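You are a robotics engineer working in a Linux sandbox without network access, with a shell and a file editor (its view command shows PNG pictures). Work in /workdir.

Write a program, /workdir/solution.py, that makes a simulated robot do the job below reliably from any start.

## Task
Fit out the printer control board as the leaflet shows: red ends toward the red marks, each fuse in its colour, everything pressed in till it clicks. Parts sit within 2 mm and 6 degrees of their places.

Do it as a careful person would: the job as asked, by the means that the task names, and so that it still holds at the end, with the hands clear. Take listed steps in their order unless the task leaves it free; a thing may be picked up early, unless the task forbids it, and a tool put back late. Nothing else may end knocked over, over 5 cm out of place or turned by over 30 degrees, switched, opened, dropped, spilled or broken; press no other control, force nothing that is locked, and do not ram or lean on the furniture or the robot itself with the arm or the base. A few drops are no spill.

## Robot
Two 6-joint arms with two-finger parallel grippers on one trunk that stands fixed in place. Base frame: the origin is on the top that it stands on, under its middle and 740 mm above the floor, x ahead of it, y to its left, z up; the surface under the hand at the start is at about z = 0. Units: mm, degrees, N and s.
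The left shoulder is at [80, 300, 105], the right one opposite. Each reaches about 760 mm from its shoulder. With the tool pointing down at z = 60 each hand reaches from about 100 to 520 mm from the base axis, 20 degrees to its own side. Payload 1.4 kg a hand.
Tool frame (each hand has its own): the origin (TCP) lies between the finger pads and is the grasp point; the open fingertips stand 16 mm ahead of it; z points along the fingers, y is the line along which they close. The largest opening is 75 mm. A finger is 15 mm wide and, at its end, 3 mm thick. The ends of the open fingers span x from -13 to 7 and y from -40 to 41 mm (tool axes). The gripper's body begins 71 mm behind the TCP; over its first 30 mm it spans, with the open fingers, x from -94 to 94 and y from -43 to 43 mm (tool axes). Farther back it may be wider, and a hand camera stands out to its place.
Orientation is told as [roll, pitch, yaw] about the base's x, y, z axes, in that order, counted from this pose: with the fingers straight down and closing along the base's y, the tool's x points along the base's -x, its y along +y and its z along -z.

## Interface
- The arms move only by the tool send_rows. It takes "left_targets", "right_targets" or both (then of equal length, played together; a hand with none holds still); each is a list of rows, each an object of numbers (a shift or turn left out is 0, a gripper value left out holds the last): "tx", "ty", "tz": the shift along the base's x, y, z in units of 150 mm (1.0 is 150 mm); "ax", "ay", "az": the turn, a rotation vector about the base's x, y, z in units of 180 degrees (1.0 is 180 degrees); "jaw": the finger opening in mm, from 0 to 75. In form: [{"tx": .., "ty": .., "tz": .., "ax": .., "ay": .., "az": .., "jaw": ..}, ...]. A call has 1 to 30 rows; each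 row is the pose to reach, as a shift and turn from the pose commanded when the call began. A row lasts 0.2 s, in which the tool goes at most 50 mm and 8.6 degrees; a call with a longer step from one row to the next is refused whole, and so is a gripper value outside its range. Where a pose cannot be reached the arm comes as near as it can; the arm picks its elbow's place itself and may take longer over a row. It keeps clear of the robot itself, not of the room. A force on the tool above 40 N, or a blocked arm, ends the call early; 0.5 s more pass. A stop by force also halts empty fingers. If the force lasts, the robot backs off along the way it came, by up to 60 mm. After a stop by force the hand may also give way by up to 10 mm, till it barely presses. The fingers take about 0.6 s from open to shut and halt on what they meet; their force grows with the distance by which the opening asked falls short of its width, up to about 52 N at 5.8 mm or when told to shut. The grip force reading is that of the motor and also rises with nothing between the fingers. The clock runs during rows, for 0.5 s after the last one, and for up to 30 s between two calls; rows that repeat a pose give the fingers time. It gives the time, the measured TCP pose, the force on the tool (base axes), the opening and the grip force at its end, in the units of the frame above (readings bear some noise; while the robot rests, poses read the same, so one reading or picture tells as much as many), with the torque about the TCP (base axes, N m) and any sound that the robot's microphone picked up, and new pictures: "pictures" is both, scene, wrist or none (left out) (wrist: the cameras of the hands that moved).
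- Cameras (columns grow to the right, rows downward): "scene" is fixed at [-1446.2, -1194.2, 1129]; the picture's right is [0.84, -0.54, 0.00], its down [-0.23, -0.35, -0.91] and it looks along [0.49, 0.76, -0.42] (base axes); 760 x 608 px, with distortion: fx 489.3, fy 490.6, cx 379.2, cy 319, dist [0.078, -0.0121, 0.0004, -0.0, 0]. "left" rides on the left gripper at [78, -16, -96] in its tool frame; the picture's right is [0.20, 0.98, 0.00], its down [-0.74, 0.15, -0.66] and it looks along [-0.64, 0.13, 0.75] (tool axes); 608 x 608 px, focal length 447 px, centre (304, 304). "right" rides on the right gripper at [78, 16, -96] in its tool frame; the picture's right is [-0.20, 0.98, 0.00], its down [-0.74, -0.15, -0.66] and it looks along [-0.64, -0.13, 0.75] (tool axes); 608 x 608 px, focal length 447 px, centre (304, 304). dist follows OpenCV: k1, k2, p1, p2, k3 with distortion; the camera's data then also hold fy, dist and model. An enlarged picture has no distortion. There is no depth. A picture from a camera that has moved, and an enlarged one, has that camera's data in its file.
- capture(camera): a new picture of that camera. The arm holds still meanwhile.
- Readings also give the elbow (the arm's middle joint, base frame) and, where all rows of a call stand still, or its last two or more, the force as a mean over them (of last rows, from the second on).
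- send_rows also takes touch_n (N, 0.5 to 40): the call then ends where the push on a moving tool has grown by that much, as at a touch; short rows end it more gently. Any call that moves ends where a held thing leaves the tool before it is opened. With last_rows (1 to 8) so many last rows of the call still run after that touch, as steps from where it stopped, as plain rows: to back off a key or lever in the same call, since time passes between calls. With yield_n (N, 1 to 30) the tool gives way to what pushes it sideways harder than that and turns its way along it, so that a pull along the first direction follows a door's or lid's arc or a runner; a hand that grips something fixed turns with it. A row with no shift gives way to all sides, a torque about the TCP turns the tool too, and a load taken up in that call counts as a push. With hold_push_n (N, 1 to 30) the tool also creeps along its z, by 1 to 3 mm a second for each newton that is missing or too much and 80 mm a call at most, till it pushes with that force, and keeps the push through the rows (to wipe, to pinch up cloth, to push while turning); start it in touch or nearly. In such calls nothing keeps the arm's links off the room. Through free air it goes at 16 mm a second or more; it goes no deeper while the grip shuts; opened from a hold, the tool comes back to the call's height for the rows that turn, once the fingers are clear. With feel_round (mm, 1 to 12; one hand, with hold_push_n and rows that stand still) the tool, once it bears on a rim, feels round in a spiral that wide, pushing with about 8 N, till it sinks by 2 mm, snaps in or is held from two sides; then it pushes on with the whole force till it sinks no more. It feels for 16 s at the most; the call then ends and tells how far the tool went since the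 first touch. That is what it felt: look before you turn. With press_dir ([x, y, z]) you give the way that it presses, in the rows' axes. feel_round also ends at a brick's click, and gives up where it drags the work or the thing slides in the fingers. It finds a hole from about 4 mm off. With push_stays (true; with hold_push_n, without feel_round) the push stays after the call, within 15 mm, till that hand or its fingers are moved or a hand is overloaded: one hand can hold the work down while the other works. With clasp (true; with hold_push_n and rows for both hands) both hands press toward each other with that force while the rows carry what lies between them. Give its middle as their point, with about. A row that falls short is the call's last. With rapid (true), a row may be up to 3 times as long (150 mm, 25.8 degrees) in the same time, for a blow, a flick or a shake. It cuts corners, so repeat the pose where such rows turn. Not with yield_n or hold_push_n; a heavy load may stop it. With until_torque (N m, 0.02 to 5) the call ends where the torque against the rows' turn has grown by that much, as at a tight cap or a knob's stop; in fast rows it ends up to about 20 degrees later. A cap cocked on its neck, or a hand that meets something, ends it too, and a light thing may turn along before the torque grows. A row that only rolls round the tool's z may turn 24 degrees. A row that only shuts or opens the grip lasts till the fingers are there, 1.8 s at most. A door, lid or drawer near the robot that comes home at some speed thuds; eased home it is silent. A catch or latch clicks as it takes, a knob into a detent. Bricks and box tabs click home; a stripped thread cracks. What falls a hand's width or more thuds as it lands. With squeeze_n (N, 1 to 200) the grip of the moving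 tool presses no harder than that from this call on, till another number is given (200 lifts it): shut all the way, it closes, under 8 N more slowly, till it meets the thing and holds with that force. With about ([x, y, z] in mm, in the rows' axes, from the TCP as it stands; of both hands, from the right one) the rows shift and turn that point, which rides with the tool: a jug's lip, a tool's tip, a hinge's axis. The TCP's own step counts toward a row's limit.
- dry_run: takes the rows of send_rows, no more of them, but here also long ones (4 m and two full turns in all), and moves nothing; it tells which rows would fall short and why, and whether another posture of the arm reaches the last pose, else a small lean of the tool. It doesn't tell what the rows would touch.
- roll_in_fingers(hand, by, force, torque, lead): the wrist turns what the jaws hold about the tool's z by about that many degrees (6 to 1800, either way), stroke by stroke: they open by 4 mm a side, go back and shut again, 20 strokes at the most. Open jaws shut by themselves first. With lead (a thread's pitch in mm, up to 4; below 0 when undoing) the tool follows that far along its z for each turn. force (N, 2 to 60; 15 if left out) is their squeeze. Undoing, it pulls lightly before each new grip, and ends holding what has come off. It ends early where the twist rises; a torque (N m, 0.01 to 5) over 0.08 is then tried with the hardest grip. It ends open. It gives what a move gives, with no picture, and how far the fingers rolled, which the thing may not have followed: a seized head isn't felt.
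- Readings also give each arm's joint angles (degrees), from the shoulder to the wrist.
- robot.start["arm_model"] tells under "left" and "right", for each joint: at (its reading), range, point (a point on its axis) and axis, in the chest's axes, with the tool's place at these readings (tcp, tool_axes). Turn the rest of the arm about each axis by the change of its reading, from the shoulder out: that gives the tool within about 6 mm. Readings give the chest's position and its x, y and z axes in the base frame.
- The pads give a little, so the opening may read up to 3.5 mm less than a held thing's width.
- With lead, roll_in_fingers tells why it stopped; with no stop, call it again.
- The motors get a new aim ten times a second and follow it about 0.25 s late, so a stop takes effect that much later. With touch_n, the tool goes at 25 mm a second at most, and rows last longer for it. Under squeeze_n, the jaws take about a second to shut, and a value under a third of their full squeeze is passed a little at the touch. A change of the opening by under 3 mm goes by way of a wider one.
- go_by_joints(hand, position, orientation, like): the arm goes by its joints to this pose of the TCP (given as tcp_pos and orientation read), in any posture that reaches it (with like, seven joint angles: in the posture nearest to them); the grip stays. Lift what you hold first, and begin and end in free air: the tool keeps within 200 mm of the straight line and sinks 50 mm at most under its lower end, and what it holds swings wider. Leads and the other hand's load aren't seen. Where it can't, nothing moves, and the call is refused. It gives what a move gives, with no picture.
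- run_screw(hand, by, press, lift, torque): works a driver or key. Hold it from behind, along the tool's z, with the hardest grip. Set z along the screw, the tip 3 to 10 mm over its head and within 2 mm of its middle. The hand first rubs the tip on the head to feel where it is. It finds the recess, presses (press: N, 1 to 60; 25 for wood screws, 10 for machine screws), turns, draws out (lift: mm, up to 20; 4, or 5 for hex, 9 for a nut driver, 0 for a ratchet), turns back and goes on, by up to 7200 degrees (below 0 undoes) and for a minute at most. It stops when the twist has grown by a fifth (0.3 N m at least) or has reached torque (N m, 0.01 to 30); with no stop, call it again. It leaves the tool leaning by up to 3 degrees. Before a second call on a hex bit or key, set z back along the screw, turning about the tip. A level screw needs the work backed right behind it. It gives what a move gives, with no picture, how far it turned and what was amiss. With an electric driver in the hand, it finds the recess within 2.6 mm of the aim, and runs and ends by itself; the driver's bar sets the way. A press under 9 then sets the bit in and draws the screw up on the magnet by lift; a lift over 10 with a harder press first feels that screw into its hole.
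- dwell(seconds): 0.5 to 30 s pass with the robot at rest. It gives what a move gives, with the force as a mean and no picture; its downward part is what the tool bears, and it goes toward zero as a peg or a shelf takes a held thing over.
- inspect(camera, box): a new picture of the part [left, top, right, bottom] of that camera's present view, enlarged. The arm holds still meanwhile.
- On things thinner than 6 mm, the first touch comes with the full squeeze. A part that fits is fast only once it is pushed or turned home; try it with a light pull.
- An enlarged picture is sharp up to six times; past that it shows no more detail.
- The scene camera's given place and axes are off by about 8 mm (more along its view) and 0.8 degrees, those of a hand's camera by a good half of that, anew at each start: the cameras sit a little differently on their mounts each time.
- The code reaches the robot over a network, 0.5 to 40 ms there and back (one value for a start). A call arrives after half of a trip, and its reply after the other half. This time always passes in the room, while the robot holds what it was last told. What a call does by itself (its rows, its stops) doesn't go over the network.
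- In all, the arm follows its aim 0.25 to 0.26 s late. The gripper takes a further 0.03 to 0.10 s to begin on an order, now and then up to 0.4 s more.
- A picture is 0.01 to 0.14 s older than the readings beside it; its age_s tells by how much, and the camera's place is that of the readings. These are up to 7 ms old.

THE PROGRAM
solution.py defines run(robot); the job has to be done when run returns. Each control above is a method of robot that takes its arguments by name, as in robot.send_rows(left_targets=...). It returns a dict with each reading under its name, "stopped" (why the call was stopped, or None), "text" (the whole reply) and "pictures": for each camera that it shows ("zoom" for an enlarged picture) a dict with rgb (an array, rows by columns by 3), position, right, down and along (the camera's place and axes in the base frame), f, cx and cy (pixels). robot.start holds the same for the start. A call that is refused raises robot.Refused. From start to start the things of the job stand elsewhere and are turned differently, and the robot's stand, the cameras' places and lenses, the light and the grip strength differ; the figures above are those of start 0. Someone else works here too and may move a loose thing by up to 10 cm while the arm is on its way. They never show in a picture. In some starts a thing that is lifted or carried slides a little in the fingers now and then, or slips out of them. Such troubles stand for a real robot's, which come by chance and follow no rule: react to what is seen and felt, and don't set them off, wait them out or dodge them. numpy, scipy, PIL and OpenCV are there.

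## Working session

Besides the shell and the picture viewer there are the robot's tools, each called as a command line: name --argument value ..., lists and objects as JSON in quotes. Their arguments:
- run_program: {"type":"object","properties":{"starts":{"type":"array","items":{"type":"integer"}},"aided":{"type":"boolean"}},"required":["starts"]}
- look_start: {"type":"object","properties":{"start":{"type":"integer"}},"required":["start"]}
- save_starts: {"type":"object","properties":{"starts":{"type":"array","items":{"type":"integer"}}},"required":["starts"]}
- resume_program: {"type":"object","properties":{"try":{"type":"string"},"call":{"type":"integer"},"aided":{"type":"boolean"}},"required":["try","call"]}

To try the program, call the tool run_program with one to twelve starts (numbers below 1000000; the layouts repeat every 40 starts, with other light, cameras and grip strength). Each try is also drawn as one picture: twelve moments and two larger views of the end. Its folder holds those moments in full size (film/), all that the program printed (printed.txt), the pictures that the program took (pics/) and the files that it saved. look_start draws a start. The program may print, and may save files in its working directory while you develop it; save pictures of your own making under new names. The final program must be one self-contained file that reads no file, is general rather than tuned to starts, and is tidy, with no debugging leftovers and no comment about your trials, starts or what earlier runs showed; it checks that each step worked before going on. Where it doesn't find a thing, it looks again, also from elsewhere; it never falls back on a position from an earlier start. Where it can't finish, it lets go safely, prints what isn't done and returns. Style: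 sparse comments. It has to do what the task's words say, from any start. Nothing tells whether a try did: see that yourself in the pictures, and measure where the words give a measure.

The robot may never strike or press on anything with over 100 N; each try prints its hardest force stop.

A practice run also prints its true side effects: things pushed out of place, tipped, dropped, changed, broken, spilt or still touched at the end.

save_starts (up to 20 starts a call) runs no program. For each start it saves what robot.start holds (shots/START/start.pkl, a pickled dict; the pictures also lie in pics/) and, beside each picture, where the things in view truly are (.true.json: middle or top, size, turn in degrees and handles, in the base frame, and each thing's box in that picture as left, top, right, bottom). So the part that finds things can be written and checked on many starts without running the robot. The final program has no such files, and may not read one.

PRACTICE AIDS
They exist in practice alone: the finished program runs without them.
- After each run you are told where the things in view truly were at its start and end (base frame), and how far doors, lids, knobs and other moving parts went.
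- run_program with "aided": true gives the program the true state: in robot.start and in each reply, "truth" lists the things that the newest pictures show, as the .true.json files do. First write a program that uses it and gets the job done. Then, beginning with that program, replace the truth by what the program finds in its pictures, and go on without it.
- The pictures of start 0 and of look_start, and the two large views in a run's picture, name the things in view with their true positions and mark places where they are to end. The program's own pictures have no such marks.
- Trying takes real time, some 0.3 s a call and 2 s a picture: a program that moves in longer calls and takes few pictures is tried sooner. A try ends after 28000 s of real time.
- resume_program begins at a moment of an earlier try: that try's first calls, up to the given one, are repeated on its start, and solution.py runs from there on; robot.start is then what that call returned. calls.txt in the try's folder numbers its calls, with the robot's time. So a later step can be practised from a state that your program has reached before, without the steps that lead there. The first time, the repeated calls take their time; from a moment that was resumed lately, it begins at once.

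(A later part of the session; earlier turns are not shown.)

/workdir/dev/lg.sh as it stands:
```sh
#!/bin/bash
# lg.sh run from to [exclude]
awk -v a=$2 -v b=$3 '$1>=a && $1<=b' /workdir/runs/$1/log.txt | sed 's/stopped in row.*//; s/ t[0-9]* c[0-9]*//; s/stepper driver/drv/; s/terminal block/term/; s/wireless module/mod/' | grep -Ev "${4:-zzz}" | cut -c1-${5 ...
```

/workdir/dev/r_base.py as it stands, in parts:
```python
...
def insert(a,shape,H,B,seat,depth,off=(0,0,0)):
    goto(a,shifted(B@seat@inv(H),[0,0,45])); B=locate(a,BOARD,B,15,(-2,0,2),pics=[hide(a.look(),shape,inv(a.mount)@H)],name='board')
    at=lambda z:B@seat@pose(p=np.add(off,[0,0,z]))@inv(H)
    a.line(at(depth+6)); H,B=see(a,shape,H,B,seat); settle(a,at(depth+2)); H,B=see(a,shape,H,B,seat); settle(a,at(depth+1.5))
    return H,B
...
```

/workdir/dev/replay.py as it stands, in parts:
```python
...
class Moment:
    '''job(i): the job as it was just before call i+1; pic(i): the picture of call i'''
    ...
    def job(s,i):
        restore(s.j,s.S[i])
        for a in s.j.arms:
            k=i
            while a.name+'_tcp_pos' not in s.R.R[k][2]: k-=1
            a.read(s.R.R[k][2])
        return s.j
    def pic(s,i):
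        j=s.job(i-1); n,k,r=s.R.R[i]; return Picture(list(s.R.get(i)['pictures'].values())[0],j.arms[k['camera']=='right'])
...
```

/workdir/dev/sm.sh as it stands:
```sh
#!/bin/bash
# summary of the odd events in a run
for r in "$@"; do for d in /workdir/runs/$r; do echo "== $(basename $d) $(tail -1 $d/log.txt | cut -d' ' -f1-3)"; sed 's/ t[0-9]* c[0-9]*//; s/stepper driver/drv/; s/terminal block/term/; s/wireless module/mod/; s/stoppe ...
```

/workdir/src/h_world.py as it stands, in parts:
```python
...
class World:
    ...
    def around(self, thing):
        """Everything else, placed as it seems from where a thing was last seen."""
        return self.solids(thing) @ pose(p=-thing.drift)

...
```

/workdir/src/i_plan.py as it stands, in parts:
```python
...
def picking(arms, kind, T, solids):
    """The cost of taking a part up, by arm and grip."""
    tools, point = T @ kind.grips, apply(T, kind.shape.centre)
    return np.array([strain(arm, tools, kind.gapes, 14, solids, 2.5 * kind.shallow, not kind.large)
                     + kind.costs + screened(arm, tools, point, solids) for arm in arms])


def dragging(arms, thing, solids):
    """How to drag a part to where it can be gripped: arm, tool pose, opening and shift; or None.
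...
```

run_program --starts '[249,254,261,271,276,278,246,253,266,252,255,274]'

```text
start 249: the program ran to its end; ended at 839 s after 574 calls; force stops 0; side effects: none; picture: runs/045_start249/film.png
truly, at the start (base frame, mm): control board middle [303.0, -39.0, 25.0], turned 70.0 degrees; stepper driver middle [445.0, 75.0, 11.0], turned -176.0 degrees; stepper driver middle [245.0, 295.0, 8.0], turned -179.0 degrees; stepper driver middle [372.0, 170.0, 17.0], turned 29.0 degrees; stepper driver middle [459.0, 208.0, 18.0], turned 87.0 degrees; stepper driver middle [471.0, 8.0, 11.0], turned 87.0 degrees; red fuse middle [471.0, -105.0, 2.0], turned -50.0 degrees; blue fuse middle [420.0, 5.0, 2.0], turned -86.0 degrees; terminal block middle [228.0, -187.0, 12.0], turned -151.0 degrees; terminal block middle [163.0, -243.0, 12.0], turned 60.0 degrees; wireless module middle [89.0, -453.0, 7.0], turned 121.0 degrees; fan bridge middle [434.0, -430.0, 25.0], turned 121.0 degrees; driver tray middle [362.0, 270.0, 7.0], turned -90.0 degrees; fuse tray middle [366.0, -350.0, 7.0], turned -88.0 degrees; control board leaflet middle [621.0, -22.0, 133.0], turned -90.0 degrees; cloth tray middle [388.0, 675.0, 13.0], turned -90.0 degrees
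truly, at the end (base frame, mm): control board middle [242.0, -36.0, 25.0], turned 70.0 degrees; stepper driver middle [209.0, -59.0, 53.0], turned 70.0 degrees; stepper driver middle [244.0, 34.0, 53.0], turned 69.0 degrees; stepper driver middle [198.0, -90.0, 53.0], turned 70.0 degrees; stepper driver middle [232.0, 3.0, 53.0], turned 70.0 degrees; red fuse middle [240.0, -118.0, 51.0], turned -110.0 degrees; blue fuse middle [251.0, -88.0, 51.0], turned 70.0 degrees; terminal block middle [267.0, -54.0, 52.0], turned 70.0 degrees; terminal block middle [280.0, -17.0, 52.0], turned -110.0 degrees; wireless module middle [292.0, 25.0, 49.0], turned 70.0 degrees; fan bridge middle [221.0, -28.0, 62.0], turned -110.0 degrees; fuse tray middle [366.0, -350.0, 7.0], turned -88.0 degrees; driver tray middle [362.0, 270.0, 7.0], turned -90.0 degrees; cable clip packet middle [148.0, -725.0, 13.0], turned -86.0 degrees; cloth tray middle [388.0, 675.0, 13.0], turned -90.0 degrees; shipping label middle [286.0, -760.0, 75.0], turned -90.0 degrees
truly, parts that move: white carton left wall turns from 90 (shut) to 0 (open) degrees: 2 at the start, 2 to 2 on the way, 2 at the end
All parts are fitted.

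start 254: the program ran to its end; ended at 913 s after 618 calls; force stops 0; side effects: none; picture: runs/045_start254/film.png
truly, at the start (base frame, mm): control board middle [282.0, 35.0, 25.0], turned 4.0 degrees; stepper driver middle [566.0, 245.0, 11.0], turned 111.0 degrees; stepper driver middle [398.0, 149.0, 11.0], turned -107.0 degrees; stepper driver middle [418.0, 197.0, 7.0], turned 103.0 degrees; wireless module middle [281.0, -415.0, 13.0], turned -1.0 degrees; fan bridge middle [446.0, -301.0, 25.0], turned -20.0 degrees; fuse tray middle [298.0, -285.0, 7.0], turned -90.0 degrees; driver tray middle [292.0, 302.0, 7.0], turned -89.0 degrees; control board leaflet middle [572.0, -9.0, 133.0], turned -88.0 degrees; label feeder middle [269.0, -710.0, 38.0], turned -90.0 degrees; shipping label middle [236.0, -710.0, 75.0], turned -90.0 degrees
truly, at the end (base frame, mm): control board middle [282.0, 35.0, 25.0], turned 4.0 degrees; stepper driver middle [314.0, 59.0, 53.0], turned 4.0 degrees; stepper driver middle [346.0, 61.0, 53.0], turned 3.0 degrees; blue fuse middle [238.0, 4.0, 51.0], turned -176.0 degrees; terminal block middle [276.0, 4.0, 52.0], turned -176.0 degrees; terminal block middle [315.0, 7.0, 52.0], turned -177.0 degrees; wireless module middle [357.0, 14.0, 48.0], turned 4.0 degrees; fan bridge middle [281.0, 57.0, 62.0], turned 4.0 degrees; driver tray middle [292.0, 302.0, 7.0], turned -89.0 degrees; fuse tray middle [297.0, -285.0, 7.0], turned -91.0 degrees; shipping label middle [236.0, -710.0, 75.0], turned -90.0 degrees; cable clip packet middle [98.0, -675.0, 13.0], turned -86.0 degrees; label feeder middle [269.0, -710.0, 38.0], turned -90.0 degrees; printed pulley middle [-2.0, -680.0, 13.0],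 turned -90.0 degrees; cloth tray middle [338.0, 725.0, 13.0], turned -90.0 degrees; green wiping cloth middle [56.0, 732.0, 23.0], its own corners [[17.0, 837.0, 2.0], [21.0, 749.0, 1.0], [121.0, 653.0, 1.0], [28.0, 778.0, 24.0]], 18% lying open
truly, parts that move: white carton left wall turns from 90 (shut) to 0 (open) degrees: 2 at the start, 2 to 2 on the way, 2 at the end; white carton left top flap turns from 90 (shut) to 0 (open) degrees: 0 at the start, 0 to 0 on the way, 0 at the end
All parts are fitted.

start 261: the program ran to its end; ended at 890 s after 608 calls; force stops 0; side effects: none; picture: runs/045_start261/film.png
truly, at the start (base frame, mm): control board middle [314.0, 69.0, 25.0], turned 164.0 degrees; stepper driver middle [392.0, 287.0, 17.0], turned -82.0 degrees; terminal block middle [427.0, -80.0, 12.0], turned 24.0 degrees; wireless module middle [309.0, -96.0, 13.0], turned -108.0 degrees; fan bridge middle [311.0, -234.0, 28.0], turned 86.0 degrees; driver tray middle [320.0, 407.0, 7.0], turned -92.0 degrees; control board leaflet middle [561.0, 186.0, 133.0], turned -88.0 degrees; fuse tray middle [257.0, -216.0, 7.0], turned -100.0 degrees; label feeder middle [269.0, -610.0, 38.0], turned -90.0 degrees; shipping label middle [236.0, -610.0, 75.0], turned -90.0 degrees; cable clip packet middle [98.0, -575.0, 13.0], turned -86.0 degrees
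truly, at the end (base frame, mm): control board middle [314.0, 68.0, 25.0], turned 164.0 degrees; stepper driver middle [245.0, 65.0, 53.0], turned 164.0 degrees; stepper driver middle [276.0, 56.0, 53.0], turned 164.0 degrees; terminal block middle [292.0, 106.0, 52.0], turned 164.0 degrees; terminal block middle [330.0, 95.0, 52.0], turned -16.0 degrees; wireless module middle [250.0, 114.0, 49.0], turned 164.0 degrees; fan bridge middle [308.0, 47.0, 62.0], turned -16.0 degrees; driver tray middle [320.0, 408.0, 7.0], turned -92.0 degrees; shipping label middle [236.0, -610.0, 75.0], turned -90.0 degrees; label feeder middle [269.0, -610.0, 38.0], turned -90.0 degrees; cable clip packet middle [98.0, -575.0, 13.0], turned -86.0 degrees; fuse tray middle [256.0, -216.0, 7.0], turned -100.0 degrees; printed pulley middle [-2.0, -580.0, 13.0], turned -90.0 degrees; printed house middle [98.0, -670.0, 20.0], turned -96.0 degrees; printed cube middle [-2.0, -670.0, 18.0], turned -82.0 degrees; control board leaflet middle [561.0, 186.0, 133.0], turned -88.0 degrees
truly, parts that move: white carton left top flap turns from 90 (shut) to 0 (open) degrees: 0 at the start, 0 to 0 on the way, 0 at the end
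All parts are fitted.

start 271: the program ran to its end; ended at 722 s after 538 calls; force stops 0; side effects: none; picture: runs/045_start271/film.png
truly, at the start (base frame, mm): control board middle [233.0, 57.0, 25.0], turned -142.0 degrees; stepper driver middle [417.0, 241.0, 17.0], turned -48.0 degrees; stepper driver middle [416.0, 421.0, 17.0], turned -73.0 degrees; stepper driver middle [354.0, 302.0, 17.0], turned -133.0 degrees; blue fuse middle [242.0, -199.0, 12.0], turned 177.0 degrees; terminal block middle [165.0, -83.0, 12.0], turned 30.0 degrees; terminal block middle [356.0, -138.0, 18.0], turned -91.0 degrees; fan bridge middle [471.0, -197.0, 25.0], turned 4.0 degrees; driver tray middle [356.0, 370.0, 7.0], turned -93.0 degrees; fuse tray middle [345.0, -227.0, 7.0], turned -89.0 degrees; control board leaflet middle [618.0, 72.0, 133.0], turned -93.0 degrees; label feeder middle [319.0, -660.0, 38.0], turned -90.0 degrees; shipping label middle [286.0, -660.0, 75.0], turned -90.0 degrees; cable clip packet middle [148.0, -625.0, 13.0], turned -86.0 degrees
truly, at the end (base frame, mm): control board middle [235.0, 56.0, 25.0], turned -143.0 degrees; stepper driver middle [301.0, 78.0, 53.0], turned -143.0 degrees; stepper driver middle [222.0, 19.0, 53.0], turned -143.0 degrees; stepper driver middle [275.0, 59.0, 53.0], turned -143.0 degrees; stepper driver middle [248.0, 39.0, 53.0], turned -143.0 degrees; stepper driver middle [195.0, -1.0, 53.0], turned -143.0 degrees; red fuse middle [281.0, 125.0, 51.0], turned 38.0 degrees; blue fuse middle [256.0, 105.0, 51.0], turned 36.0 degrees; terminal block middle [192.0, 62.0, 52.0], turned 37.0 degrees; terminal block middle [224.0, 85.0, 52.0], turned -143.0 degrees; wireless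 module middle [160.0, 33.0, 48.0], turned -143.0 degrees; fan bridge middle [248.0, 39.0, 62.0], turned 37.0 degrees; driver tray middle [356.0, 370.0, 7.0], turned -93.0 degrees; shipping label middle [286.0, -660.0, 75.0], turned -90.0 degrees; cable clip packet middle [148.0, -625.0, 13.0], turned -86.0 degrees; fuse tray middle [345.0, -227.0, 7.0], turned -89.0 degrees
truly, parts that move: white carton left top flap turns from 90 (shut) to 0 (open) degrees: 0 at the start, 0 to 0 on the way, 0 at the end
All parts are fitted.

start 276: the program ran to its end; ended at 757 s after 548 calls; force stops 0; side effects: none; picture: runs/045_start276/film.png
truly, at the start (base frame, mm): control board middle [411.0, 65.0, 25.0], turned -115.0 degrees; stepper driver middle [380.0, 426.0, 17.0], turned -131.0 degrees; stepper driver middle [444.0, 401.0, 17.0], turned -16.0 degrees; stepper driver middle [443.0, 275.0, 18.0], turned 135.0 degrees; red fuse middle [244.0, -370.0, 8.0], turned 67.0 degrees; blue fuse middle [168.0, -399.0, 2.0], turned -169.0 degrees; terminal block middle [212.0, 53.0, 12.0], turned -117.0 degrees; wireless module middle [392.0, -355.0, 14.0], turned 41.0 degrees; fan bridge middle [443.0, -234.0, 25.0], turned -154.0 degrees; driver tray middle [348.0, 355.0, 7.0], turned -90.0 degrees; fuse tray middle [326.0, -232.0, 7.0], turned -85.0 degrees; control board leaflet middle [618.0, 60.0, 133.0], turned -90.0 degrees; label feeder middle [319.0, -660.0, 38.0], turned -90.0 degrees; shipping label middle [286.0, -660.0, 75.0], turned -90.0 degrees; cable clip packet middle [148.0, -625.0, 13.0], turned -86.0 degrees
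truly, at the end (base frame, mm): control board middle [411.0, 65.0, 25.0], turned -115.0 degrees; stepper driver middle [403.0, -4.0, 53.0], turned -115.0 degrees; stepper driver middle [431.0, 56.0, 53.0], turned -115.0 degrees; stepper driver middle [445.0, 86.0, 53.0], turned -115.0 degrees; stepper driver middle [459.0, 115.0, 53.0], turned -115.0 degrees; stepper driver middle [417.0, 26.0, 53.0], turned -115.0 degrees; red fuse middle [420.0, 147.0, 51.0], turned 65.0 degrees; blue fuse middle [407.0, 118.0, 51.0], turned 65.0 degrees; terminal block middle [387.0, 85.0, 52.0], turned -115.0 degrees; terminal block middle [371.0, 50.0, 52.0], turned 64.0 degrees; wireless module middle [356.0, 9.0, 49.0], turned -115.0 degrees; fan bridge middle [431.0, 56.0, 62.0], turned -115.0 degrees; driver tray middle [348.0, 355.0, 7.0], turned -90.0 degrees; fuse tray middle [326.0, -232.0, 7.0], turned -85.0 degrees; shipping label middle [286.0, -660.0, 75.0], turned -90.0 degrees; cable clip packet middle [148.0, -625.0, 13.0], turned -86.0 degrees
truly, parts that move: white carton left wall turns from 90 (shut) to 0 (open) degrees: 2 at the start, 2 to 2 on the way, 2 at the end; white carton left bottom flap turns from 90 (shut) to 0 (open) degrees: 0 at the start, 0 to 0 on the way, 0 at the end
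All parts are fitted.

start 278: the program ran to its end; ended at 729 s after 498 calls; force stops 0; side effects: none; picture: runs/045_start278/film.png
truly, at the start (base frame, mm): control board middle [185.0, 53.0, 25.0], turned 9.0 degrees; stepper driver middle [557.0, 340.0, 11.0], turned 112.0 degrees; stepper driver middle [393.0, 20.0, 11.0], turned -16.0 degrees; stepper driver middle [372.0, 322.0, 17.0], turned -88.0 degrees; stepper driver middle [417.0, 194.0, 11.0], turned 151.0 degrees; blue fuse middle [501.0, -247.0, 2.0], turned 91.0 degrees; terminal block middle [377.0, -46.0, 12.0], turned 178.0 degrees; wireless module middle [182.0, -130.0, 7.0], turned 7.0 degrees; fan bridge middle [468.0, -304.0, 25.0], turned -176.0 degrees; driver tray middle [348.0, 355.0, 7.0], turned -90.0 degrees; fuse tray middle [348.0, -235.0, 7.0], turned -90.0 degrees; control board leaflet middle [626.0, 29.0, 133.0], turned -89.0 degrees; label feeder middle [319.0, -660.0, 38.0], turned -90.0 degrees; shipping label middle [286.0, -660.0, 75.0], turned -90.0 degrees; cable clip packet middle [148.0, -625.0, 13.0], turned -86.0 degrees
truly, at the end (base frame, mm): control board middle [185.0, 54.0, 25.0], turned 8.0 degrees; stepper driver middle [247.0, 85.0, 53.0], turned 8.0 degrees; stepper driver middle [214.0, 80.0, 53.0], turned 8.0 degrees; stepper driver middle [181.0, 75.0, 53.0], turned 8.0 degrees; terminal block middle [220.0, 28.0, 52.0], turned -172.0 degrees; terminal block middle [181.0, 23.0, 52.0], turned -172.0 degrees; wireless module middle [262.0, 39.0, 48.0], turned 8.0 degrees; fan bridge middle [181.0, 75.0, 62.0], turned -172.0 degrees; driver tray middle [348.0, 355.0, 7.0], turned -90.0 degrees; shipping label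 middle [286.0, -660.0, 75.0], turned -90.0 degrees; cable clip packet middle [148.0, -625.0, 13.0], turned -86.0 degrees; fuse tray middle [348.0, -235.0, 7.0], turned -90.0 degrees; label feeder middle [319.0, -660.0, 38.0], turned -90.0 degrees; printed pulley middle [48.0, -630.0, 13.0], turned -90.0 degrees; printed house middle [148.0, -720.0, 20.0], turned -96.0 degrees; printed cube middle [48.0, -720.0, 18.0], turned -82.0 degrees
truly, parts that move: white carton left wall turns from 90 (shut) to 0 (open) degrees: 2 at the start, 2 to 2 on the way, 2 at the end; white carton left top flap turns from 90 (shut) to 0 (open) degrees: 0 at the start, 0 to 0 on the way, 0 at the end; white carton left bottom flap turns from 90 (shut) to 0 (open) degrees: 0 at the start, 0 to 0 on the way, 0 at the end
All parts are fitted.

start 246: the program ran to its end; ended at 737 s after 528 calls; force stops 0; side effects: none; picture: runs/045_start246/film.png
truly, at the start (base frame, mm): control board middle [239.0, 141.0, 25.0], turned -174.0 degrees; stepper driver middle [554.0, 564.0, 11.0], turned 36.0 degrees; blue fuse middle [359.0, -266.0, 8.0], turned -150.0 degrees; terminal block middle [261.0, -11.0, 18.0], turned 0.0 degrees; terminal block middle [111.0, -123.0, 12.0], turned -121.0 degrees; wireless module middle [378.0, -346.0, 7.0], turned -140.0 degrees; fan bridge middle [447.0, 144.0, 22.0], turned 87.0 degrees; driver tray middle [348.0, 455.0, 7.0], turned -90.0 degrees; fuse tray middle [348.0, -135.0, 7.0], turned -90.0 degrees; control board leaflet middle [629.0, 179.0, 133.0], turned -92.0 degrees; label feeder middle [319.0, -560.0, 38.0], turned -90.0 degrees; shipping label middle [286.0, -560.0, 75.0], turned -90.0 degrees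; cable clip packet middle [148.0, -525.0, 13.0], turned -86.0 degrees; printed house middle [148.0, -620.0, 20.0], turned -96.0 degrees; printed pulley middle [48.0, -530.0, 13.0], turned -90.0 degrees
truly, at the end (base frame, mm): control board middle [240.0, 141.0, 25.0], turned -174.0 degrees; stepper driver middle [209.0, 116.0, 53.0], turned -174.0 degrees; stepper driver middle [242.0, 119.0, 53.0], turned -174.0 degrees; stepper driver middle [176.0, 112.0, 53.0], turned -174.0 degrees; red fuse middle [315.0, 175.0, 51.0], turned 5.0 degrees; blue fuse middle [283.0, 173.0, 51.0], turned 5.0 degrees; terminal block middle [245.0, 172.0, 52.0], turned 5.0 degrees; terminal block middle [206.0, 168.0, 52.0], turned 7.0 degrees; wireless module middle [163.0, 159.0, 48.0], turned -174.0 degrees; fan bridge middle [242.0, 119.0, 62.0], turned -174.0 degrees; shipping label middle [286.0, -560.0, 75.0], turned -90.0 degrees; cable clip packet middle [148.0, -525.0, 13.0], turned -86.0 degrees; label feeder middle [319.0, -560.0, 38.0], turned -90.0 degrees; driver tray middle [348.0, 455.0, 7.0], turned -90.0 degrees; printed pulley middle [48.0, -530.0, 13.0], turned -90.0 degrees; printed house middle [148.0, -620.0, 20.0], turned -96.0 degrees
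truly, parts that move: white carton left top flap turns from 90 (shut) to 0 (open) degrees: 0 at the start, 0 to 0 on the way, 0 at the end; white carton left wall turns from 90 (shut) to 0 (open) degrees: 2 at the start, 2 to 2 on the way, 2 at the end
All parts are fitted.

start 253: the program ran to its end; ended at 824 s after 564 calls; force stops 0; side effects: none; picture: runs/045_start253/film.png
truly, at the start (base frame, mm): control board middle [238.0, -6.0, 25.0], turned -33.0 degrees; stepper driver middle [548.0, 354.0, 11.0], turned 145.0 degrees; stepper driver middle [372.0, 318.0, 17.0], turned -173.0 degrees; stepper driver middle [293.0, 389.0, 17.0], turned -108.0 degrees; stepper driver middle [340.0, 392.0, 17.0], turned 2.0 degrees; red fuse middle [226.0, -235.0, 2.0], turned -154.0 degrees; blue fuse middle [461.0, -101.0, 2.0], turned -179.0 degrees; terminal block middle [396.0, -82.0, 12.0], turned -34.0 degrees; terminal block middle [257.0, -289.0, 18.0], turned 100.0 degrees; wireless module middle [504.0, -227.0, 7.0], turned 114.0 degrees; fan bridge middle [367.0, -375.0, 25.0], turned -91.0 degrees; driver tray middle [356.0, 286.0, 7.0], turned -95.0 degrees; fuse tray middle [348.0, -285.0, 7.0], turned -90.0 degrees; control board leaflet middle [611.0, 57.0, 133.0], turned -91.0 degrees; label feeder middle [319.0, -710.0, 38.0], turned -90.0 degrees; shipping label middle [286.0, -710.0, 75.0], turned -90.0 degrees
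truly, at the end (base frame, mm): control board middle [239.0, -3.0, 25.0], turned -35.0 degrees; stepper driver middle [197.0, 52.0, 53.0], turned -34.0 degrees; stepper driver middle [305.0, -23.0, 53.0], turned -35.0 degrees; stepper driver middle [278.0, -4.0, 53.0], turned -34.0 degrees; red fuse middle [159.0, 18.0, 51.0], turned 146.0 degrees; blue fuse middle [185.0, 0.0, 51.0], turned -34.0 degrees; terminal block middle [215.0, -24.0, 52.0], turned -34.0 degrees; terminal block middle [247.0, -46.0, 52.0], turned -34.0 degrees; wireless module middle [285.0, -67.0, 48.0], turned -35.0 degrees; fan bridge middle [251.0, 15.0, 62.0], turned 145.0 degrees; driver tray middle [356.0, 286.0, 7.0], turned -95.0 degrees; fuse tray middle [348.0, -285.0, 7.0], turned -90.0 degrees; shipping label middle [286.0, -710.0, 75.0], turned -90.0 degrees; cable clip packet middle [148.0, -675.0, 13.0], turned -86.0 degrees; label feeder middle [319.0, -710.0, 38.0], turned -90.0 degrees; printed pulley middle [48.0, -680.0, 13.0], turned -90.0 degrees
truly, parts that move: white carton left wall turns from 90 (shut) to 0 (open) degrees: 2 at the start, 2 to 2 on the way, 2 at the end
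Not fitted: stepper driver, stepper driver

start 266: the program ran to its end; ended at 767 s after 551 calls; force stops 0; side effects: none; picture: runs/045_start266/film.png
truly, at the start (base frame, mm): control board middle [435.0, 51.0, 25.0], turned -93.0 degrees; stepper driver middle [542.0, 527.0, 11.0], turned -101.0 degrees; stepper driver middle [436.0, 388.0, 17.0], turned 84.0 degrees; blue fuse middle [427.0, -186.0, 8.0], turned 145.0 degrees; terminal block middle [421.0, -219.0, 18.0], turned -82.0 degrees; terminal block middle [271.0, -54.0, 7.0], turned 160.0 degrees; wireless module middle [364.0, -282.0, 13.0], turned 90.0 degrees; fan bridge middle [229.0, 19.0, 22.0], turned -169.0 degrees; driver tray middle [373.0, 343.0, 7.0], turned -82.0 degrees; fuse tray middle [348.0, -235.0, 7.0], turned -90.0 degrees; control board leaflet middle [635.0, 29.0, 133.0], turned -90.0 degrees; label feeder middle [319.0, -660.0, 38.0], turned -90.0 degrees; shipping label middle [286.0, -660.0, 75.0], turned -90.0 degrees; cable clip packet middle [148.0, -625.0, 13.0], turned -86.0 degrees
truly, at the end (base frame, mm): control board middle [435.0, 51.0, 25.0], turned -93.0 degrees; stepper driver middle [456.0, 17.0, 53.0], turned -93.0 degrees; stepper driver middle [454.0, -16.0, 53.0], turned -94.0 degrees; stepper driver middle [459.0, 83.0, 53.0], turned -93.0 degrees; red fuse middle [413.0, 130.0, 51.0], turned -93.0 degrees; blue fuse middle [411.0, 98.0, 51.0], turned -93.0 degrees; terminal block middle [404.0, 22.0, 52.0], turned 87.0 degrees; terminal block middle [406.0, 61.0, 52.0], turned 87.0 degrees; wireless module middle [405.0, -21.0, 48.0], turned -93.0 degrees; fan bridge middle [457.0, 50.0, 62.0], turned 87.0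 degrees; driver tray middle [373.0, 343.0, 7.0], turned -82.0 degrees; shipping label middle [286.0, -660.0, 75.0], turned -90.0 degrees; cable clip packet middle [148.0, -625.0, 13.0], turned -86.0 degrees; fuse tray middle [348.0, -235.0, 7.0], turned -90.0 degrees; label feeder middle [319.0, -660.0, 38.0], turned -90.0 degrees; printed pulley middle [48.0, -630.0, 13.0], turned -90.0 degrees
All parts are fitted.

start 252: the program ran to its end; ended at 919 s after 586 calls; force stops 0; side effects: none; picture: runs/045_start252/film.png
truly, at the start (base frame, mm): control board middle [241.0, -19.0, 25.0], turned -24.0 degrees; stepper driver middle [292.0, 386.0, 17.0], turned 139.0 degrees; stepper driver middle [364.0, 197.0, 17.0], turned -117.0 degrees; stepper driver middle [299.0, 117.0, 11.0], turned 163.0 degrees; stepper driver middle [502.0, 344.0, 11.0], turned 49.0 degrees; stepper driver middle [326.0, 347.0, 17.0], turned -64.0 degrees; red fuse middle [348.0, -236.0, 8.0], turned -21.0 degrees; blue fuse middle [426.0, -280.0, 2.0], turned 59.0 degrees; terminal block middle [225.0, -311.0, 18.0], turned 41.0 degrees; terminal block middle [106.0, -478.0, 12.0], turned 95.0 degrees; wireless module middle [339.0, -280.0, 13.0], turned 42.0 degrees; fan bridge middle [380.0, -383.0, 25.0], turned -25.0 degrees; fuse tray middle [298.0, -285.0, 7.0], turned -90.0 degrees; driver tray middle [278.0, 306.0, 7.0], turned -94.0 degrees; control board leaflet middle [527.0, -27.0, 133.0], turned -91.0 degrees; label feeder middle [269.0, -710.0, 38.0], turned -90.0 degrees
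truly, at the end (base frame, mm): control board middle [241.0, -19.0, 25.0], turned -24.0 degrees; stepper driver middle [220.0, 15.0, 53.0], turned -25.0 degrees; stepper driver middle [310.0, -26.0, 53.0], turned -24.0 degrees; stepper driver middle [190.0, 28.0, 53.0], turned -25.0 degrees; stepper driver middle [250.0, 1.0, 53.0], turned -24.0 degrees; stepper driver middle [280.0, -13.0, 53.0], turned -25.0 degrees; red fuse middle [159.0, -11.0, 51.0], turned 155.0 degrees; blue fuse middle [188.0, -24.0, 51.0], turned -24.0 degrees; terminal block middle [221.0, -43.0, 52.0], turned 156.0 degrees; terminal block middle [257.0, -59.0, 52.0], turned 155.0 degrees; wireless module middle [298.0, -73.0, 48.0], turned -24.0 degrees; fan bridge middle [250.0, 1.0, 62.0], turned -24.0 degrees; driver tray middle [278.0, 306.0, 7.0], turned -94.0 degrees; fuse tray middle [298.0, -285.0, 7.0], turned -90.0 degrees; shipping label middle [236.0, -710.0, 75.0], turned -90.0 degrees; label feeder middle [269.0, -710.0, 38.0], turned -90.0 degrees
All parts are fitted.

start 255: the program ran to its end; ended at 716 s after 510 calls; force stops 1, the hardest at 40 N; side effects: none; picture: runs/045_start255/film.png
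truly, at the start (base frame, mm): control board middle [318.0, 160.0, 25.0], turned -90.0 degrees; red fuse middle [409.0, 182.0, 2.0], turned 117.0 degrees; wireless module middle [350.0, -218.0, 13.0], turned -38.0 degrees; fan bridge middle [448.0, 25.0, 25.0], turned 69.0 degrees; driver tray middle [347.0, 449.0, 7.0], turned -93.0 degrees; fuse tray middle [348.0, -135.0, 7.0], turned -90.0 degrees; control board leaflet middle [619.0, 198.0, 133.0], turned -90.0 degrees; label feeder middle [319.0, -560.0, 38.0], turned -90.0 degrees; shipping label middle [286.0, -560.0, 75.0], turned -90.0 degrees; cable clip packet middle [148.0, -525.0, 13.0], turned -86.0 degrees; printed house middle [148.0, -620.0, 20.0], turned -96.0 degrees; printed pulley middle [48.0, -530.0, 13.0], turned -90.0 degrees
truly, at the end (base frame, mm): control board middle [318.0, 160.0, 25.0], turned -90.0 degrees; stepper driver middle [340.0, 127.0, 53.0], turned -90.0 degrees; stepper driver middle [340.0, 94.0, 53.0], turned -90.0 degrees; blue fuse middle [291.0, 206.0, 51.0], turned -90.0 degrees; terminal block middle [288.0, 129.0, 52.0], turned 90.0 degrees; terminal block middle [288.0, 168.0, 52.0], turned 90.0 degrees; wireless module middle [292.0, 86.0, 49.0], turned -90.0 degrees; fan bridge middle [340.0, 160.0, 62.0], turned -90.0 degrees; shipping label middle [286.0, -560.0, 75.0], turned -90.0 degrees; cable clip packet middle [148.0, -525.0, 13.0], turned -86.0 degrees; driver tray middle [347.0, 449.0, 7.0], turned -93.0 degrees; label feeder middle [319.0, -560.0, 38.0], turned -90.0 degrees; printed pulley middle [48.0, -530.0, 13.0], turned -90.0 degrees; printed house middle [148.0, -620.0, 20.0], turned -96.0 degrees; printed cube middle [48.0, -620.0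, 18.0], turned -82.0 degrees; fuse tray middle [348.0, -135.0, 7.0], turned -90.0 degrees
truly, parts that move: white carton left top flap turns from 90 (shut) to 0 (open) degrees: 0 at the start, 0 to 0 on the way, 0 at the end; white carton left wall turns from 90 (shut) to 0 (open) degrees: 2 at the start, 2 to 2 on the way, 2 at the end; white carton left bottom flap turns from 90 (shut) to 0 (open) degrees: 0 at the start, 0 to 0 on the way, 0 at the end; white carton front top flap turns from 90 (shut) to 0 (open) degrees: 0 at the start, 0 to 0 on the way, 0 at the end
All parts are fitted.

start 274: the program ran to its end; ended at 744 s after 521 calls; force stops 0; side effects: none; picture: runs/045_start274/film.png
truly, at the start (base frame, mm): control board middle [222.0, 145.0, 25.0], turned -7.0 degrees; stepper driver middle [576.0, 357.0, 11.0], turned -10.0 degrees; stepper driver middle [398.0, 222.0, 11.0], turned 2.0 degrees; terminal block middle [376.0, 70.0, 12.0], turned -123.0 degrees; terminal block middle [152.0, -10.0, 12.0], turned -135.0 degrees; wireless module middle [79.0, -40.0, 7.0], turned -150.0 degrees; fan bridge middle [415.0, -202.0, 25.0], turned -152.0 degrees; fuse tray middle [298.0, -185.0, 7.0], turned -90.0 degrees; driver tray middle [268.0, 456.0, 7.0], turned -97.0 degrees; control board leaflet middle [568.0, 110.0, 133.0], turned -90.0 degrees; label feeder middle [269.0, -610.0, 38.0], turned -90.0 degrees; shipping label middle [236.0, -610.0, 75.0], turned -90.0 degrees; cable clip packet middle [98.0, -575.0, 13.0], turned -86.0 degrees
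truly, at the end (base frame, mm): control board middle [222.0, 143.0, 25.0], turned -6.0 degrees; stepper driver middle [290.0, 158.0, 53.0], turned -6.0 degrees; blue fuse middle [174.0, 121.0, 51.0], turned -7.0 degrees; terminal block middle [211.0, 114.0, 52.0], turned 174.0 degrees; terminal block middle [250.0, 110.0, 52.0], turned -5.0 degrees; wireless module middle [293.0, 110.0, 47.0], turned -6.0 degrees; fan bridge middle [224.0, 165.0, 62.0], turned 174.0 degrees; driver tray middle [268.0, 456.0, 7.0], turned -97.0 degrees; shipping label middle [236.0, -610.0, 75.0], turned -90.0 degrees; label feeder middle [269.0, -610.0, 38.0], turned -90.0 degrees; cable clip packet middle [98.0, -575.0, 13.0], turned -86.0 degrees; fuse tray middle [298.0, -185.0, 7.0], turned -90.0 degrees; printed pulley middle [-2.0, -580.0, 13.0], turned -90.0 degrees; printed house middle [98.0, -670.0, 20.0], turned -96.0 degrees; printed cube middle [-2.0, -670.0, 18.0], turned -82.0 degrees
truly, parts that move: white carton left top flap turns from 90 (shut) to 0 (open) degrees: 0 at the start, 0 to 0 on the way, 0 at the end
All parts are fitted.
```

```bash
cd /workdir; N=30 W=150 dev/sm.sh '045_*'
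```

```text
== 045_start246 527 t734 c104
267 DRAG blue fuse [ 356.6 -272.1 8.5] right [ 0. 0. -1.] 0.00 [ 4.2 23.6 0. ]
279 dragged [ 2.1 25.6 -2.1] 0.20 [-3.6 -1.4 2.6]
== 045_start249 573 t834 c136
276 ! (row 3: the arm would meet the robot's body; short by 24.0 mm and 0.0 degrees) 
276 SETBACK the hand met something on its way down 
== 045_start252 585 t915 c147
179 SETBACK the drv is no longer as it was 
348 DRAG blue fuse [ 422.4 -283.1 2.6] right [ 0. 0. -1.] 0.00 [ 4.2 -23.6 0. ]
359 dragged [ 2.8 -24.5 0.1] 0.00 [-4.6 2.4 3.1]
== 045_start253 563 t818 c141
206 SETBACK no way to take the drv 
214 SETBACK no way to take the drv 
224 SETBACK no way to take the drv 
234 SETBACK no way to take the drv 
244 SETBACK no way to take the drv 
254 SETBACK no way to take the drv 
264 SETBACK no way to take the drv 
274 SETBACK no way to take the drv 
284 SETBACK no way to take the drv 
294 SETBACK no way to take the drv 
304 SETBACK no way to take the drv 
314 SETBACK no way to take the drv 
332 way 3 1.35
366 SETBACK no way to take the red fuse 
374 DRAG red fuse [ 221.3 -236.2 2.6] right [-0. -0.2 -1. ] 0.00 [-22.6 8.2 0. ]
386 dragged [-25.5 8.1 2.4] 0.00 [1.4 0.3 2.3]
== 045_start254 617 t908 c167
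384 DRAG blue fuse [ 214.7 -131. 7.7] right [-0. -0.2 -1. ] 30.38 [ 4.2 23.6 0. ]
387 SETBACK the blue fuse is no longer as it was 
397 DRAG blue fuse [ 212.4 -133.1 2.7] left [ 0. 0. -1.] 0.00 [ 4.2 23.6 0. ]
408 dragged [ 5.4 22.4 2.7] 0.00 [ 1.9 -5.6 4.5]
== 045_start255 509 t711 c120
117 ! () r: passed its limit at 40 N 
231 SETBACK the drv is no longer as it was 
== 045_start261 607 t883 c151
371 SETBACK the fingers missed the red fuse 
390 SETBACK the fingers didn't get round the part (None r: 
401 DRAG red fuse [ 233.7 -122.6 8.4] left [ 0. 0. -1.] 0.00 [ 18.4 -15.4 0. ]
410 dragged [ 17.3 -10.6 3.1] 0.00 [-3.8 8.4 -0.7]
569 ! () r:the held thing left the tool; the commanded pose is now the measured one
569 SETBACK the arm was stopped on its way (None r:the held thing left the tool; the commanded pose is now the measured one)
== 045_start266 550 t763 c115
326 DRAG red fuse [342.1 -85.1 2.4] left [ 0. 0. -1.] 0.00 [-4.2 23.6 0. ]
337 dragged [-1.1 21.8 0. ] 0.00 [ 1.2 -3.3 2.5]
== 045_start271 537 t718 c130
352 SETBACK the red fuse is no longer as it was 
== 045_start274 520 t740 c112
217 DRAG drv [596. 346.7 11. ] left [ 0.5 -0.5 -0.7] 33.99 [-8.7 49.2 0. ]
226 dragged [-4.4 49.8 3.7] 34.10 [-1.5 -0.6 -0.3]
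== 045_start276 547 t752 c137
346 DRAG red fuse [ 223.7 -378.9 8.4] right [ 0. 0. -1.] 0.00 [22.6 8.2 0. ]
358 dragged [22. 8.8 -0.1] 0.10 [-3.7 0.6 3.6]
446 SETBACK the term is no longer as it was 
== 045_start278 497 t724 c118
```

```bash
cd /workdir; dev/lg.sh 045_start253 40 330 'board \[|hold|aim|home|let go|confirm|view' 170 | head -150
```

```text
74 calibrated [235.8 -2.8] -31.69 [0.4 0.7 2. 2.7 0.8 1.4 1.4 1.1 1.4 0.7 2.4 0.9] [-1.5 0.2 0.5 2.8 1. -0.6 0.1 -0.2 -0.3] [-0. 0.7 -0.1 0.7 0.1 0.2 0. 0.2 -0.4]
74 leaflet [503. 69.] 0.00 trays ([342.3 297. ] [ 345. -285.])
74 candidates (([162. 178.] {1, 2}) ([362. 329.] {1, 2}) ([453. -96.] {2}) ([395. -78.] {3}) ([326. 406.] {1, 2}) ([278. 398.] {1, 2}) ([532. 372.] {1, 2}) ([511. 370.] {
76 recognise [ 360.8 -376.4 30. ] (fan bridge 0.85)
76 identified [ 360.5 -375.2 30.4] (fan bridge [0. 0. 1.] 90.09 0.85)
80 tray [-5. -1.8 -0. 0. 0. -0.8] 0.91
80 recognise [327.1 403.2 12. ] (drv 0.91)
80 identified [322.8 401.1 17. ] (drv [-0. 0. 1.] 2.85 0.91)
83 tray [ 1.9 0.9 -0. -0. 0. 0.2] 0.86
83 recognise [281.3 399.3 12. ] (drv 0.91)
83 identified [276. 397.7 17.1] (drv [-0. -0. 1.] -106.11 0.91)
85 recognise [532.6 371.5 12. ] (drv 0.95)
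85 identified [532.2 372.1 11.1] (drv [ 0. -0. 1.] 146.31 0.95)
87 recognise [532.8 372. 12. ] (red fuse 0.52)
89 recognise [535.3 366.2 9.4] (red fuse 0.55)
91 identified [524.2 366.7 11.8] (red fuse [ 0. -0.7 0.7] -132.47 0.55)
93 identified [362.4 329.2 12. ] None
95 recognise [157.8 175.1 12. ] (drv 0.96)
95 identified [158.2 174.7 11.2] (drv [-0. -0. 1.] -20.75 0.96)
95 identified [195.7 63.3 12. ] None
97 identified [236.2 48.5 12. ] None
99 identified [276.7 22.6 12. ] None
99 identified [174.8 -1.9 12. ] None
101 recognise [395.5 -74.9 12. ] (term 0.90)
101 identified [395.1 -74.1 11.7] (term [ 0. -0. 1.] -32.41 0.90)
104 tray [ 6.6 9.4 0. -0. -0. 0.5] 0.77
104 recognise [450.4 -90.5 12. ] (blue fuse 0.92)
104 identified [462.6 -91.1 2.3] (blue fuse [-1. 0. 0.1] -167.28 0.92)
108 tray [-5.1 -9.2 0. 0. 0. 0.7] 0.71
108 recognise [447.9 -99.3 12. ] (blue fuse 0.86)
108 identified [456.5 -99.6 2.4] (blue fuse [-1. -0. 0.1] 179.54 0.86)
111 tray [-1.5 -0. -0. -0. 0. 0.4] 0.90
111 recognise [ 487.1 -229.4 12. ] (mod 0.80)
111 identified [ 498.4 -225.3 7.9] (mod [0. 0. 1.] 115.08 0.80)
114 tray [-2.3 1.5 0. -0. 0. 0. ] 0.82
114 recognise [ 214.5 -234.7 12. ] (red fuse 0.86)
114 identified [ 221.3 -236.2 2.6] (red fuse [-1. -0. 0.1] -162.19 0.86)
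117 tray [-0.7 -0. 0. -0. 0. 0. ] 0.84
117 recognise [ 257.4 -292.1 12. ] (term 0.96)
117 identified [ 252.8 -289.3 17.7] (term [0. 0. 1.] 101.39 0.96)
119 identified [ 145.3 -763.2 12. ] None
121 recognise [ 148.1 -791.3 12. ] None
123 recognise [ 137.5 -791.3 12. ] None
125 recognise [ 137.8 -790.8 12. ] None
125 identified [ 151.8 -822.3 12. ] None
125 PICK drv [322.8 401.1 17. ] left 0 10.30 0.00 [-0. 0. -1.]
128 follow drv [-0.5 0. -0.2 0.3 0.4 0.7] 0.98 0.49 0.98
130 follow drv [ 0.3 -0. -0. -0.1 -0.2 -0. ] 0.96 0.39 0.96
132 follow drv [-0.1 0.5 0. -0.1 -0.1 -0. ] 0.96 0.34 0.96
132 down [0.5 0.4 0.1] None
133 grasp drv 9.60 10.30 [ 0.5 0.9 0.6 -0.5 0.1 -0.3]
136 STEP seat left 0.00 [33. 22. 42.1]
145 ! (heard: snap) 
145 pushed click [-1.1 -0.3 0.4] [-4.3 3.5 -0.7]
151 PICK drv [276. 397.7 17.1] left 0 10.30 0.00 [-0. 0. -1.]
153 follow drv [ 0.7 0.1 0.7 -0.2 -0. -0.2] 0.97 0.50 0.97
155 follow drv [ 0.1 0. -0.6 -0.2 -0.1 -0. ] 0.97 0.40 0.97
159 follow drv [-0.1 -0.2 -0.3 -0.2 -0.1 0. ] 0.97 0.29 0.97
159 down [-1. -0.1 -0.6] None
160 grasp drv 9.40 10.30 [-0.6 -0.3 -0.4 0.2 -0.3 0.5]
163 STEP seat left 0.00 [66. 22. 42.1]
172 ! (heard: snap) 
172 pushed click [-0.3 0.1 0.8] [-5.3 4.3 -1.9]
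178 PICK drv [158.2 174.7 11.2] left 3 10.30 0.06 [ 0.1 0.2 -1. ]
180 follow drv [ 1.3 0.4 0.8 0.2 -0. -0.3] 0.95 0.65 0.95
182 follow drv [-0.2 0.1 -0.2 -0.1 0.1 0.1] 0.96 0.58 0.96
185 follow drv [ 0. -0. -0.1 0. 0.1 0.1] 0.95 0.53 0.95
185 down [0.8 0.2 0.3] None
186 grasp drv 9.40 10.30 [ 1. -0.1 0.7 0. 0. 0.1]
189 STEP seat left 0.06 [-66. 22. 42.1]
200 ! (heard: snap) 
200 pushed click [-0.4 -0.1 0.5] [-1.8 3.7 -1.1]
206 SETBACK no way to take the drv (None None)
212 candidates (([532. 372.] {2}))
214 recognise [534.4 367.2 10. ] (drv 0.87)
214 identified [532.6 371. 11.1] (drv [-0. -0. 1.] 146.02 0.87)
214 SETBACK no way to take the drv (None None)
222 candidates (([533. 371.] {2}))
224 recognise [533.6 366.8 10. ] (drv 0.89)
224 identified [532.8 370.6 11. ] (drv [-0. -0. 1.] 145.86 0.89)
224 SETBACK no way to take the drv (None None)
232 candidates (([533. 371.] {2}))
234 recognise [533.5 366.9 10. ] (drv 0.91)
234 identified [532.7 370.6 11.1] (drv [ 0. -0. 1.] 145.88 0.91)
234 SETBACK no way to take the drv (None None)
242 candidates (([533. 371.] {2}))
244 recognise [533.4 366.7 10. ] (drv 0.91)
244 identified [532.7 370.4 11.1] (drv [ 0. -0. 1.] 145.90 0.91)
244 SETBACK no way to take the drv (None None)
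252 candidates (([533. 370.] {2}))
254 recognise [533.4 366.6 10. ] (drv 0.92)
254 identified [532.6 370.3 11. ] (drv [-0. -0. 1.] 145.85 0.92)
254 SETBACK no way to take the drv (None None)
262 candidates (([533. 370.] {2}))
264 recognise [533.4 366.8 10. ] (drv 0.91)
264 identified [532.7 370.4 11. ] (drv [-0. -0. 1.] 145.82 0.91)
264 SETBACK no way to take the drv (None None)
272 candidates (([533. 370.] {2}))
274 recognise [533.4 366.5 10. ] (drv 0.90)
274 identified [532.6 370.2 11. ] (drv [-0. -0. 1.] 145.81 0.90)
274 SETBACK no way to take the drv (None None)
282 candidates (([533. 370.] {2}))
284 recognise [533.5 366.8 10. ] (drv 0.89)
284 identified [532.8 370.4 11.1] (drv [ 0. -0. 1.] 145.89 0.89)
284 SETBACK no way to take the drv (None None)
292 candidates (([533. 370.] {2}))
294 recognise [533.7 366.6 10. ] (drv 0.91)
294 identified [533. 370.3 11.1] (drv [ 0. -0. 1.] 145.88 0.91)
294 SETBACK no way to take the drv (None None)
302 candidates (([533. 370.] {2}))
304 recognise [533.5 367.1 10. ] (drv 0.89)
304 identified [532.8 370.8 11. ] (drv [-0. -0. 1.] 145.85 0.89)
304 SETBACK no way to take the drv (None None)
312 candidates (([533. 371.] {2}))
314 recognise [533.8 366.6 10. ] (drv 0.91)
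314 identified [533.1 370.3 11. ] (drv [-0. -0. 1.] 145.87 0.91)
314 SETBACK no way to take the drv (None None)
317 PICK blue fuse [462.6 -91.1 2.3] right 168 19.10 0.77 [ 0.3 -0. -0.9]
319 follow blue fuse [ 3. 10.1 2.4 0.2 -0.8 -0.1] 0.92 0.82 0.92
321 follow blue fuse [ 0.9 -0.4 0.4 -0.1 0.4 -0.1] 0.93 0.75 0.93
327 follow blue fuse [ 0.1 -0.4 0.1 0. 0.2 -0. ] 0.93 0.73 0.93
327 down [-0.2 -0.3 -0.2] 
328 grasp blue fuse 17.70 19.10 [-0.4 -1.2 0.1 -0.1 0.1 0.4]
```

```bash
cd /workdir; cat src/h_world.py; cat > /tmp/a.py <<'E'
import sys; sys.path.insert(0,'/workdir/dev')
from replay import *
os.chdir('/tmp/th')
M=Moment('045_start253')
ims=[M.pic(i).rgb[...,::-1] for i in (85,87,89,91,93)]
cv2.imwrite('/tmp/m.png',np.hstack([cv2.resize(i,(380,380)) for i in ims]))
j=M.job(206); w=j.world
th=[t for t in w.things if t.kind is j.kinds[0]][0]
print(picking(j.arms,th.kind,th.sight.T,w.around(th)).min())
w.things=[t for t in w.things if t is th or np.linalg.norm(t.point-th.point)>20]
print(picking(j.arms,th.kind,th.sight.T,w.around(th)).min(), dragging(j.arms,th,w.around(th)) is not None)
print(M.R.R[92][2]['left_tcp_pos'],M.R.R[93][1])
E
OMP_NUM_THREADS=1 python3 /tmp/a.py
```

```text
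# ---------------------------------------------------------------- what stands on the bench

TRAY_FLOOR = 6.0
TRUNK = [block((-55, -50, 0), (52, 50, 50)), block((-120, -36, 0), (36, 36, 700))] + [
    block((15, 300 * s - 45, 0), (105, 300 * s + 45, 150)) for s in SIDES]


def rim(trays, point):
    """How far a point lies outside the lip of the nearest tray, and the way out."""
    options = []
    for T in trays:
        p = apply(inv(T), point)
        k = (np.abs(p) - TRAY.high)[:2].argmax()
        options.append((abs(p[k]) - TRAY.high[k], np.sign(p[k]) * T[:3, k]))
    return min(options, key=lambda option: option[0], default=(np.inf, X))


class Thing:
    """A loose part. Once seen from close by, it has a kind, a pose, and the trays as they showed beside it.

    Seen from another posture it seems to have drifted a little, and its surroundings with it."""

    def __init__(self, point, colours):
        self.point, self.colours, self.drift = point, set(colours), np.zeros(3)
        self.kind, self.sight, self.trays = None, None, []

    def seen(self, kind, sight):
        self.kind, self.sight, self.point = kind, sight, apply(sight.T, kind.shape.centre)

    def seen_again(self, sight):
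        self.drift = self.drift + apply(sight.T, self.kind.shape.centre) - self.point
        self.seen(self.kind, sight)

    def solids(self):
        if self.kind:
            return blocks(self.kind.boxes if self.kind.large else self.kind.bounds, self.sight.T, 2.5)
        x, y, _ = self.point
        reach, height = (100, 55) if TEAL in self.colours else (15, 30)
        return [block((x - reach, y - reach, 0), (x + reach, y + reach, height))]


class World:
    def __init__(self):
        self.board, self.leaflet, self.trays, self.things = None, None, [], []
        self.seated, self.shape = [], BOARD

    def free_seats(self, kind):
        taken = [T[:3, 3] for other, T in self.seated if other is kind]
        return [seat for seat in kind.seats if all(np.linalg.norm(seat[:3, 3] - p) > 1 for p in taken)]

    def set_seated(self, seated):
        """Note which parts sit on the board; they become part of its shape."""
        self.seated = seated
        self.shape = Shape(board_boxes() + [(*apply(T, b[:3]), *b[3:]) for kind, T in seated for b in kind.boxes], 1.5)

    def floor(self, point):
        if (np.abs(apply(inv(self.board), point)[:2]) < [105, 55]).all():
            return PCB + 4
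        return TRAY_FLOOR * (rim(self.trays, point)[0] < 0)

    def stand(self):
        """The leaflet on its stand."""
        wedge = block((-5, -218, 0), (300, 218, 275))
        wedge[5] = [-np.sin(LEAN), 0, np.cos(LEAN), -6]
        return wedge @ inv(self.leaflet)

    def solids(self, without=None):
        """Everything in the way. Beyond the things of the job the bench is taken to be cluttered."""
        places = [T[:3, 3] + s * 145 * Y for T in self.trays for s in SIDES] + [t.point for t in self.things if t.kind]
        ys = [p[1] for p in places] + [-300, 300]
        solids = [block((-999, -1500, -99), (1500, 1500, 0)), self.stand(),
                  block((self.leaflet[0, 3] + 190, -1500, 0), (1500, 1500, 999)),
                  block((-999, max(ys) + 95, 0), (999, 1500, 60)), block((-999, -1500, 0), (999, min(ys) - 95, 80))]
        solids += TRUNK + blocks([box(NONE, (76, 204, 4), 0, 60, 300 * s) for s in SIDES])
        for T in without and without.trays or self.trays:
            rims = [box(PINK, (4, 290, 13), 0, s * 108) for s in SIDES]
            rims += [box(PINK, (220, 4, 13), 0, y=s * 143) for s in SIDES]
            nests = [box(PINK, (24, w, 11), 0, -50, 100 - 50 * k) for k, w in enumerate((8, 8, 14, 14, 26))]
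            if T[1, 3] > self.board[1, 3]:
                nests = [box(PINK, (24, 24, 11), 0, 45 - 90 * (k % 2), 90 - 45 * k) for k in range(5)]
            solids += blocks([box(PINK, (220, 290, TRAY_FLOOR), 0)], T) + blocks(rims + nests, T, 1.5)
        solids += blocks([box(NONE, (215, 115, PCB - 1), 0)], self.board, 2.5)
        solids += blocks([b for b in board_boxes() if b[5] > 0.5], self.board)
        for kind, T in self.seated:
            solids += blocks(kind.boxes if kind.large else kind.bounds, self.board @ T)
        return solids + [solid for thing in self.things if thing is not without for solid in thing.solids()]

    def around(self, thing):
        """Everything else, placed as it seems from where a thing was last seen."""
        return self.solids(thing) @ pose(p=-thing.drift)

    def known(self):
        """The large shapes with their poses."""
        return [(self.shape, self.board)] + [(t.kind.shape, t.sight.T) for t in self.things if t.kind and t.kind.large]

    def note(self, pics):
        """Add the coloured patches in pictures that are no known thing."""
        groups = []
        for pic in pics:
            patches = list(loose_patches(pic, self.known()))
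            patches += [(point, {TEAL}) for _, area, point in blobs(pic, coloured(pic, TEAL), 30)
                        if area > 700 and self.floor(point) < PCB]
            for point, colours in patches:
                ray = point + np.linspace(0, 0.6, 12)[:, None] * (pic.T[:3, 3] - point)
                if point[0] < 40 or distances(ray, [self.stand()]).min() < 2:
                    continue
                near = [g for g in groups if (TEAL in g[0][1]) == (TEAL in colours)
                        and np.linalg.norm(g[0][0] - point) < (200 if TEAL in colours else 24)]
                if near:
                    near[0].append((point, colours))
                else:
                    groups.append([(point, colours)])
            pic.trim()
        for group in groups:
            thing = Thing(np.mean([p for p, _ in group], 0), set.union(*(c for _, c in group)))
            large = TEAL in thing.colours
            gaps = [np.linalg.norm((t.point - thing.point)[:2]) for t in self.things if (TEAL in t.colours) == large]
            if min(gaps, default=np.inf) >= (100 if large else 20):
                self.things.append(thing)
inf
0.06432764037793785 True
[390.7, 316.8, 80.5] {'camera': 'left', 'box': [209, 85, 391, 267]}
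```

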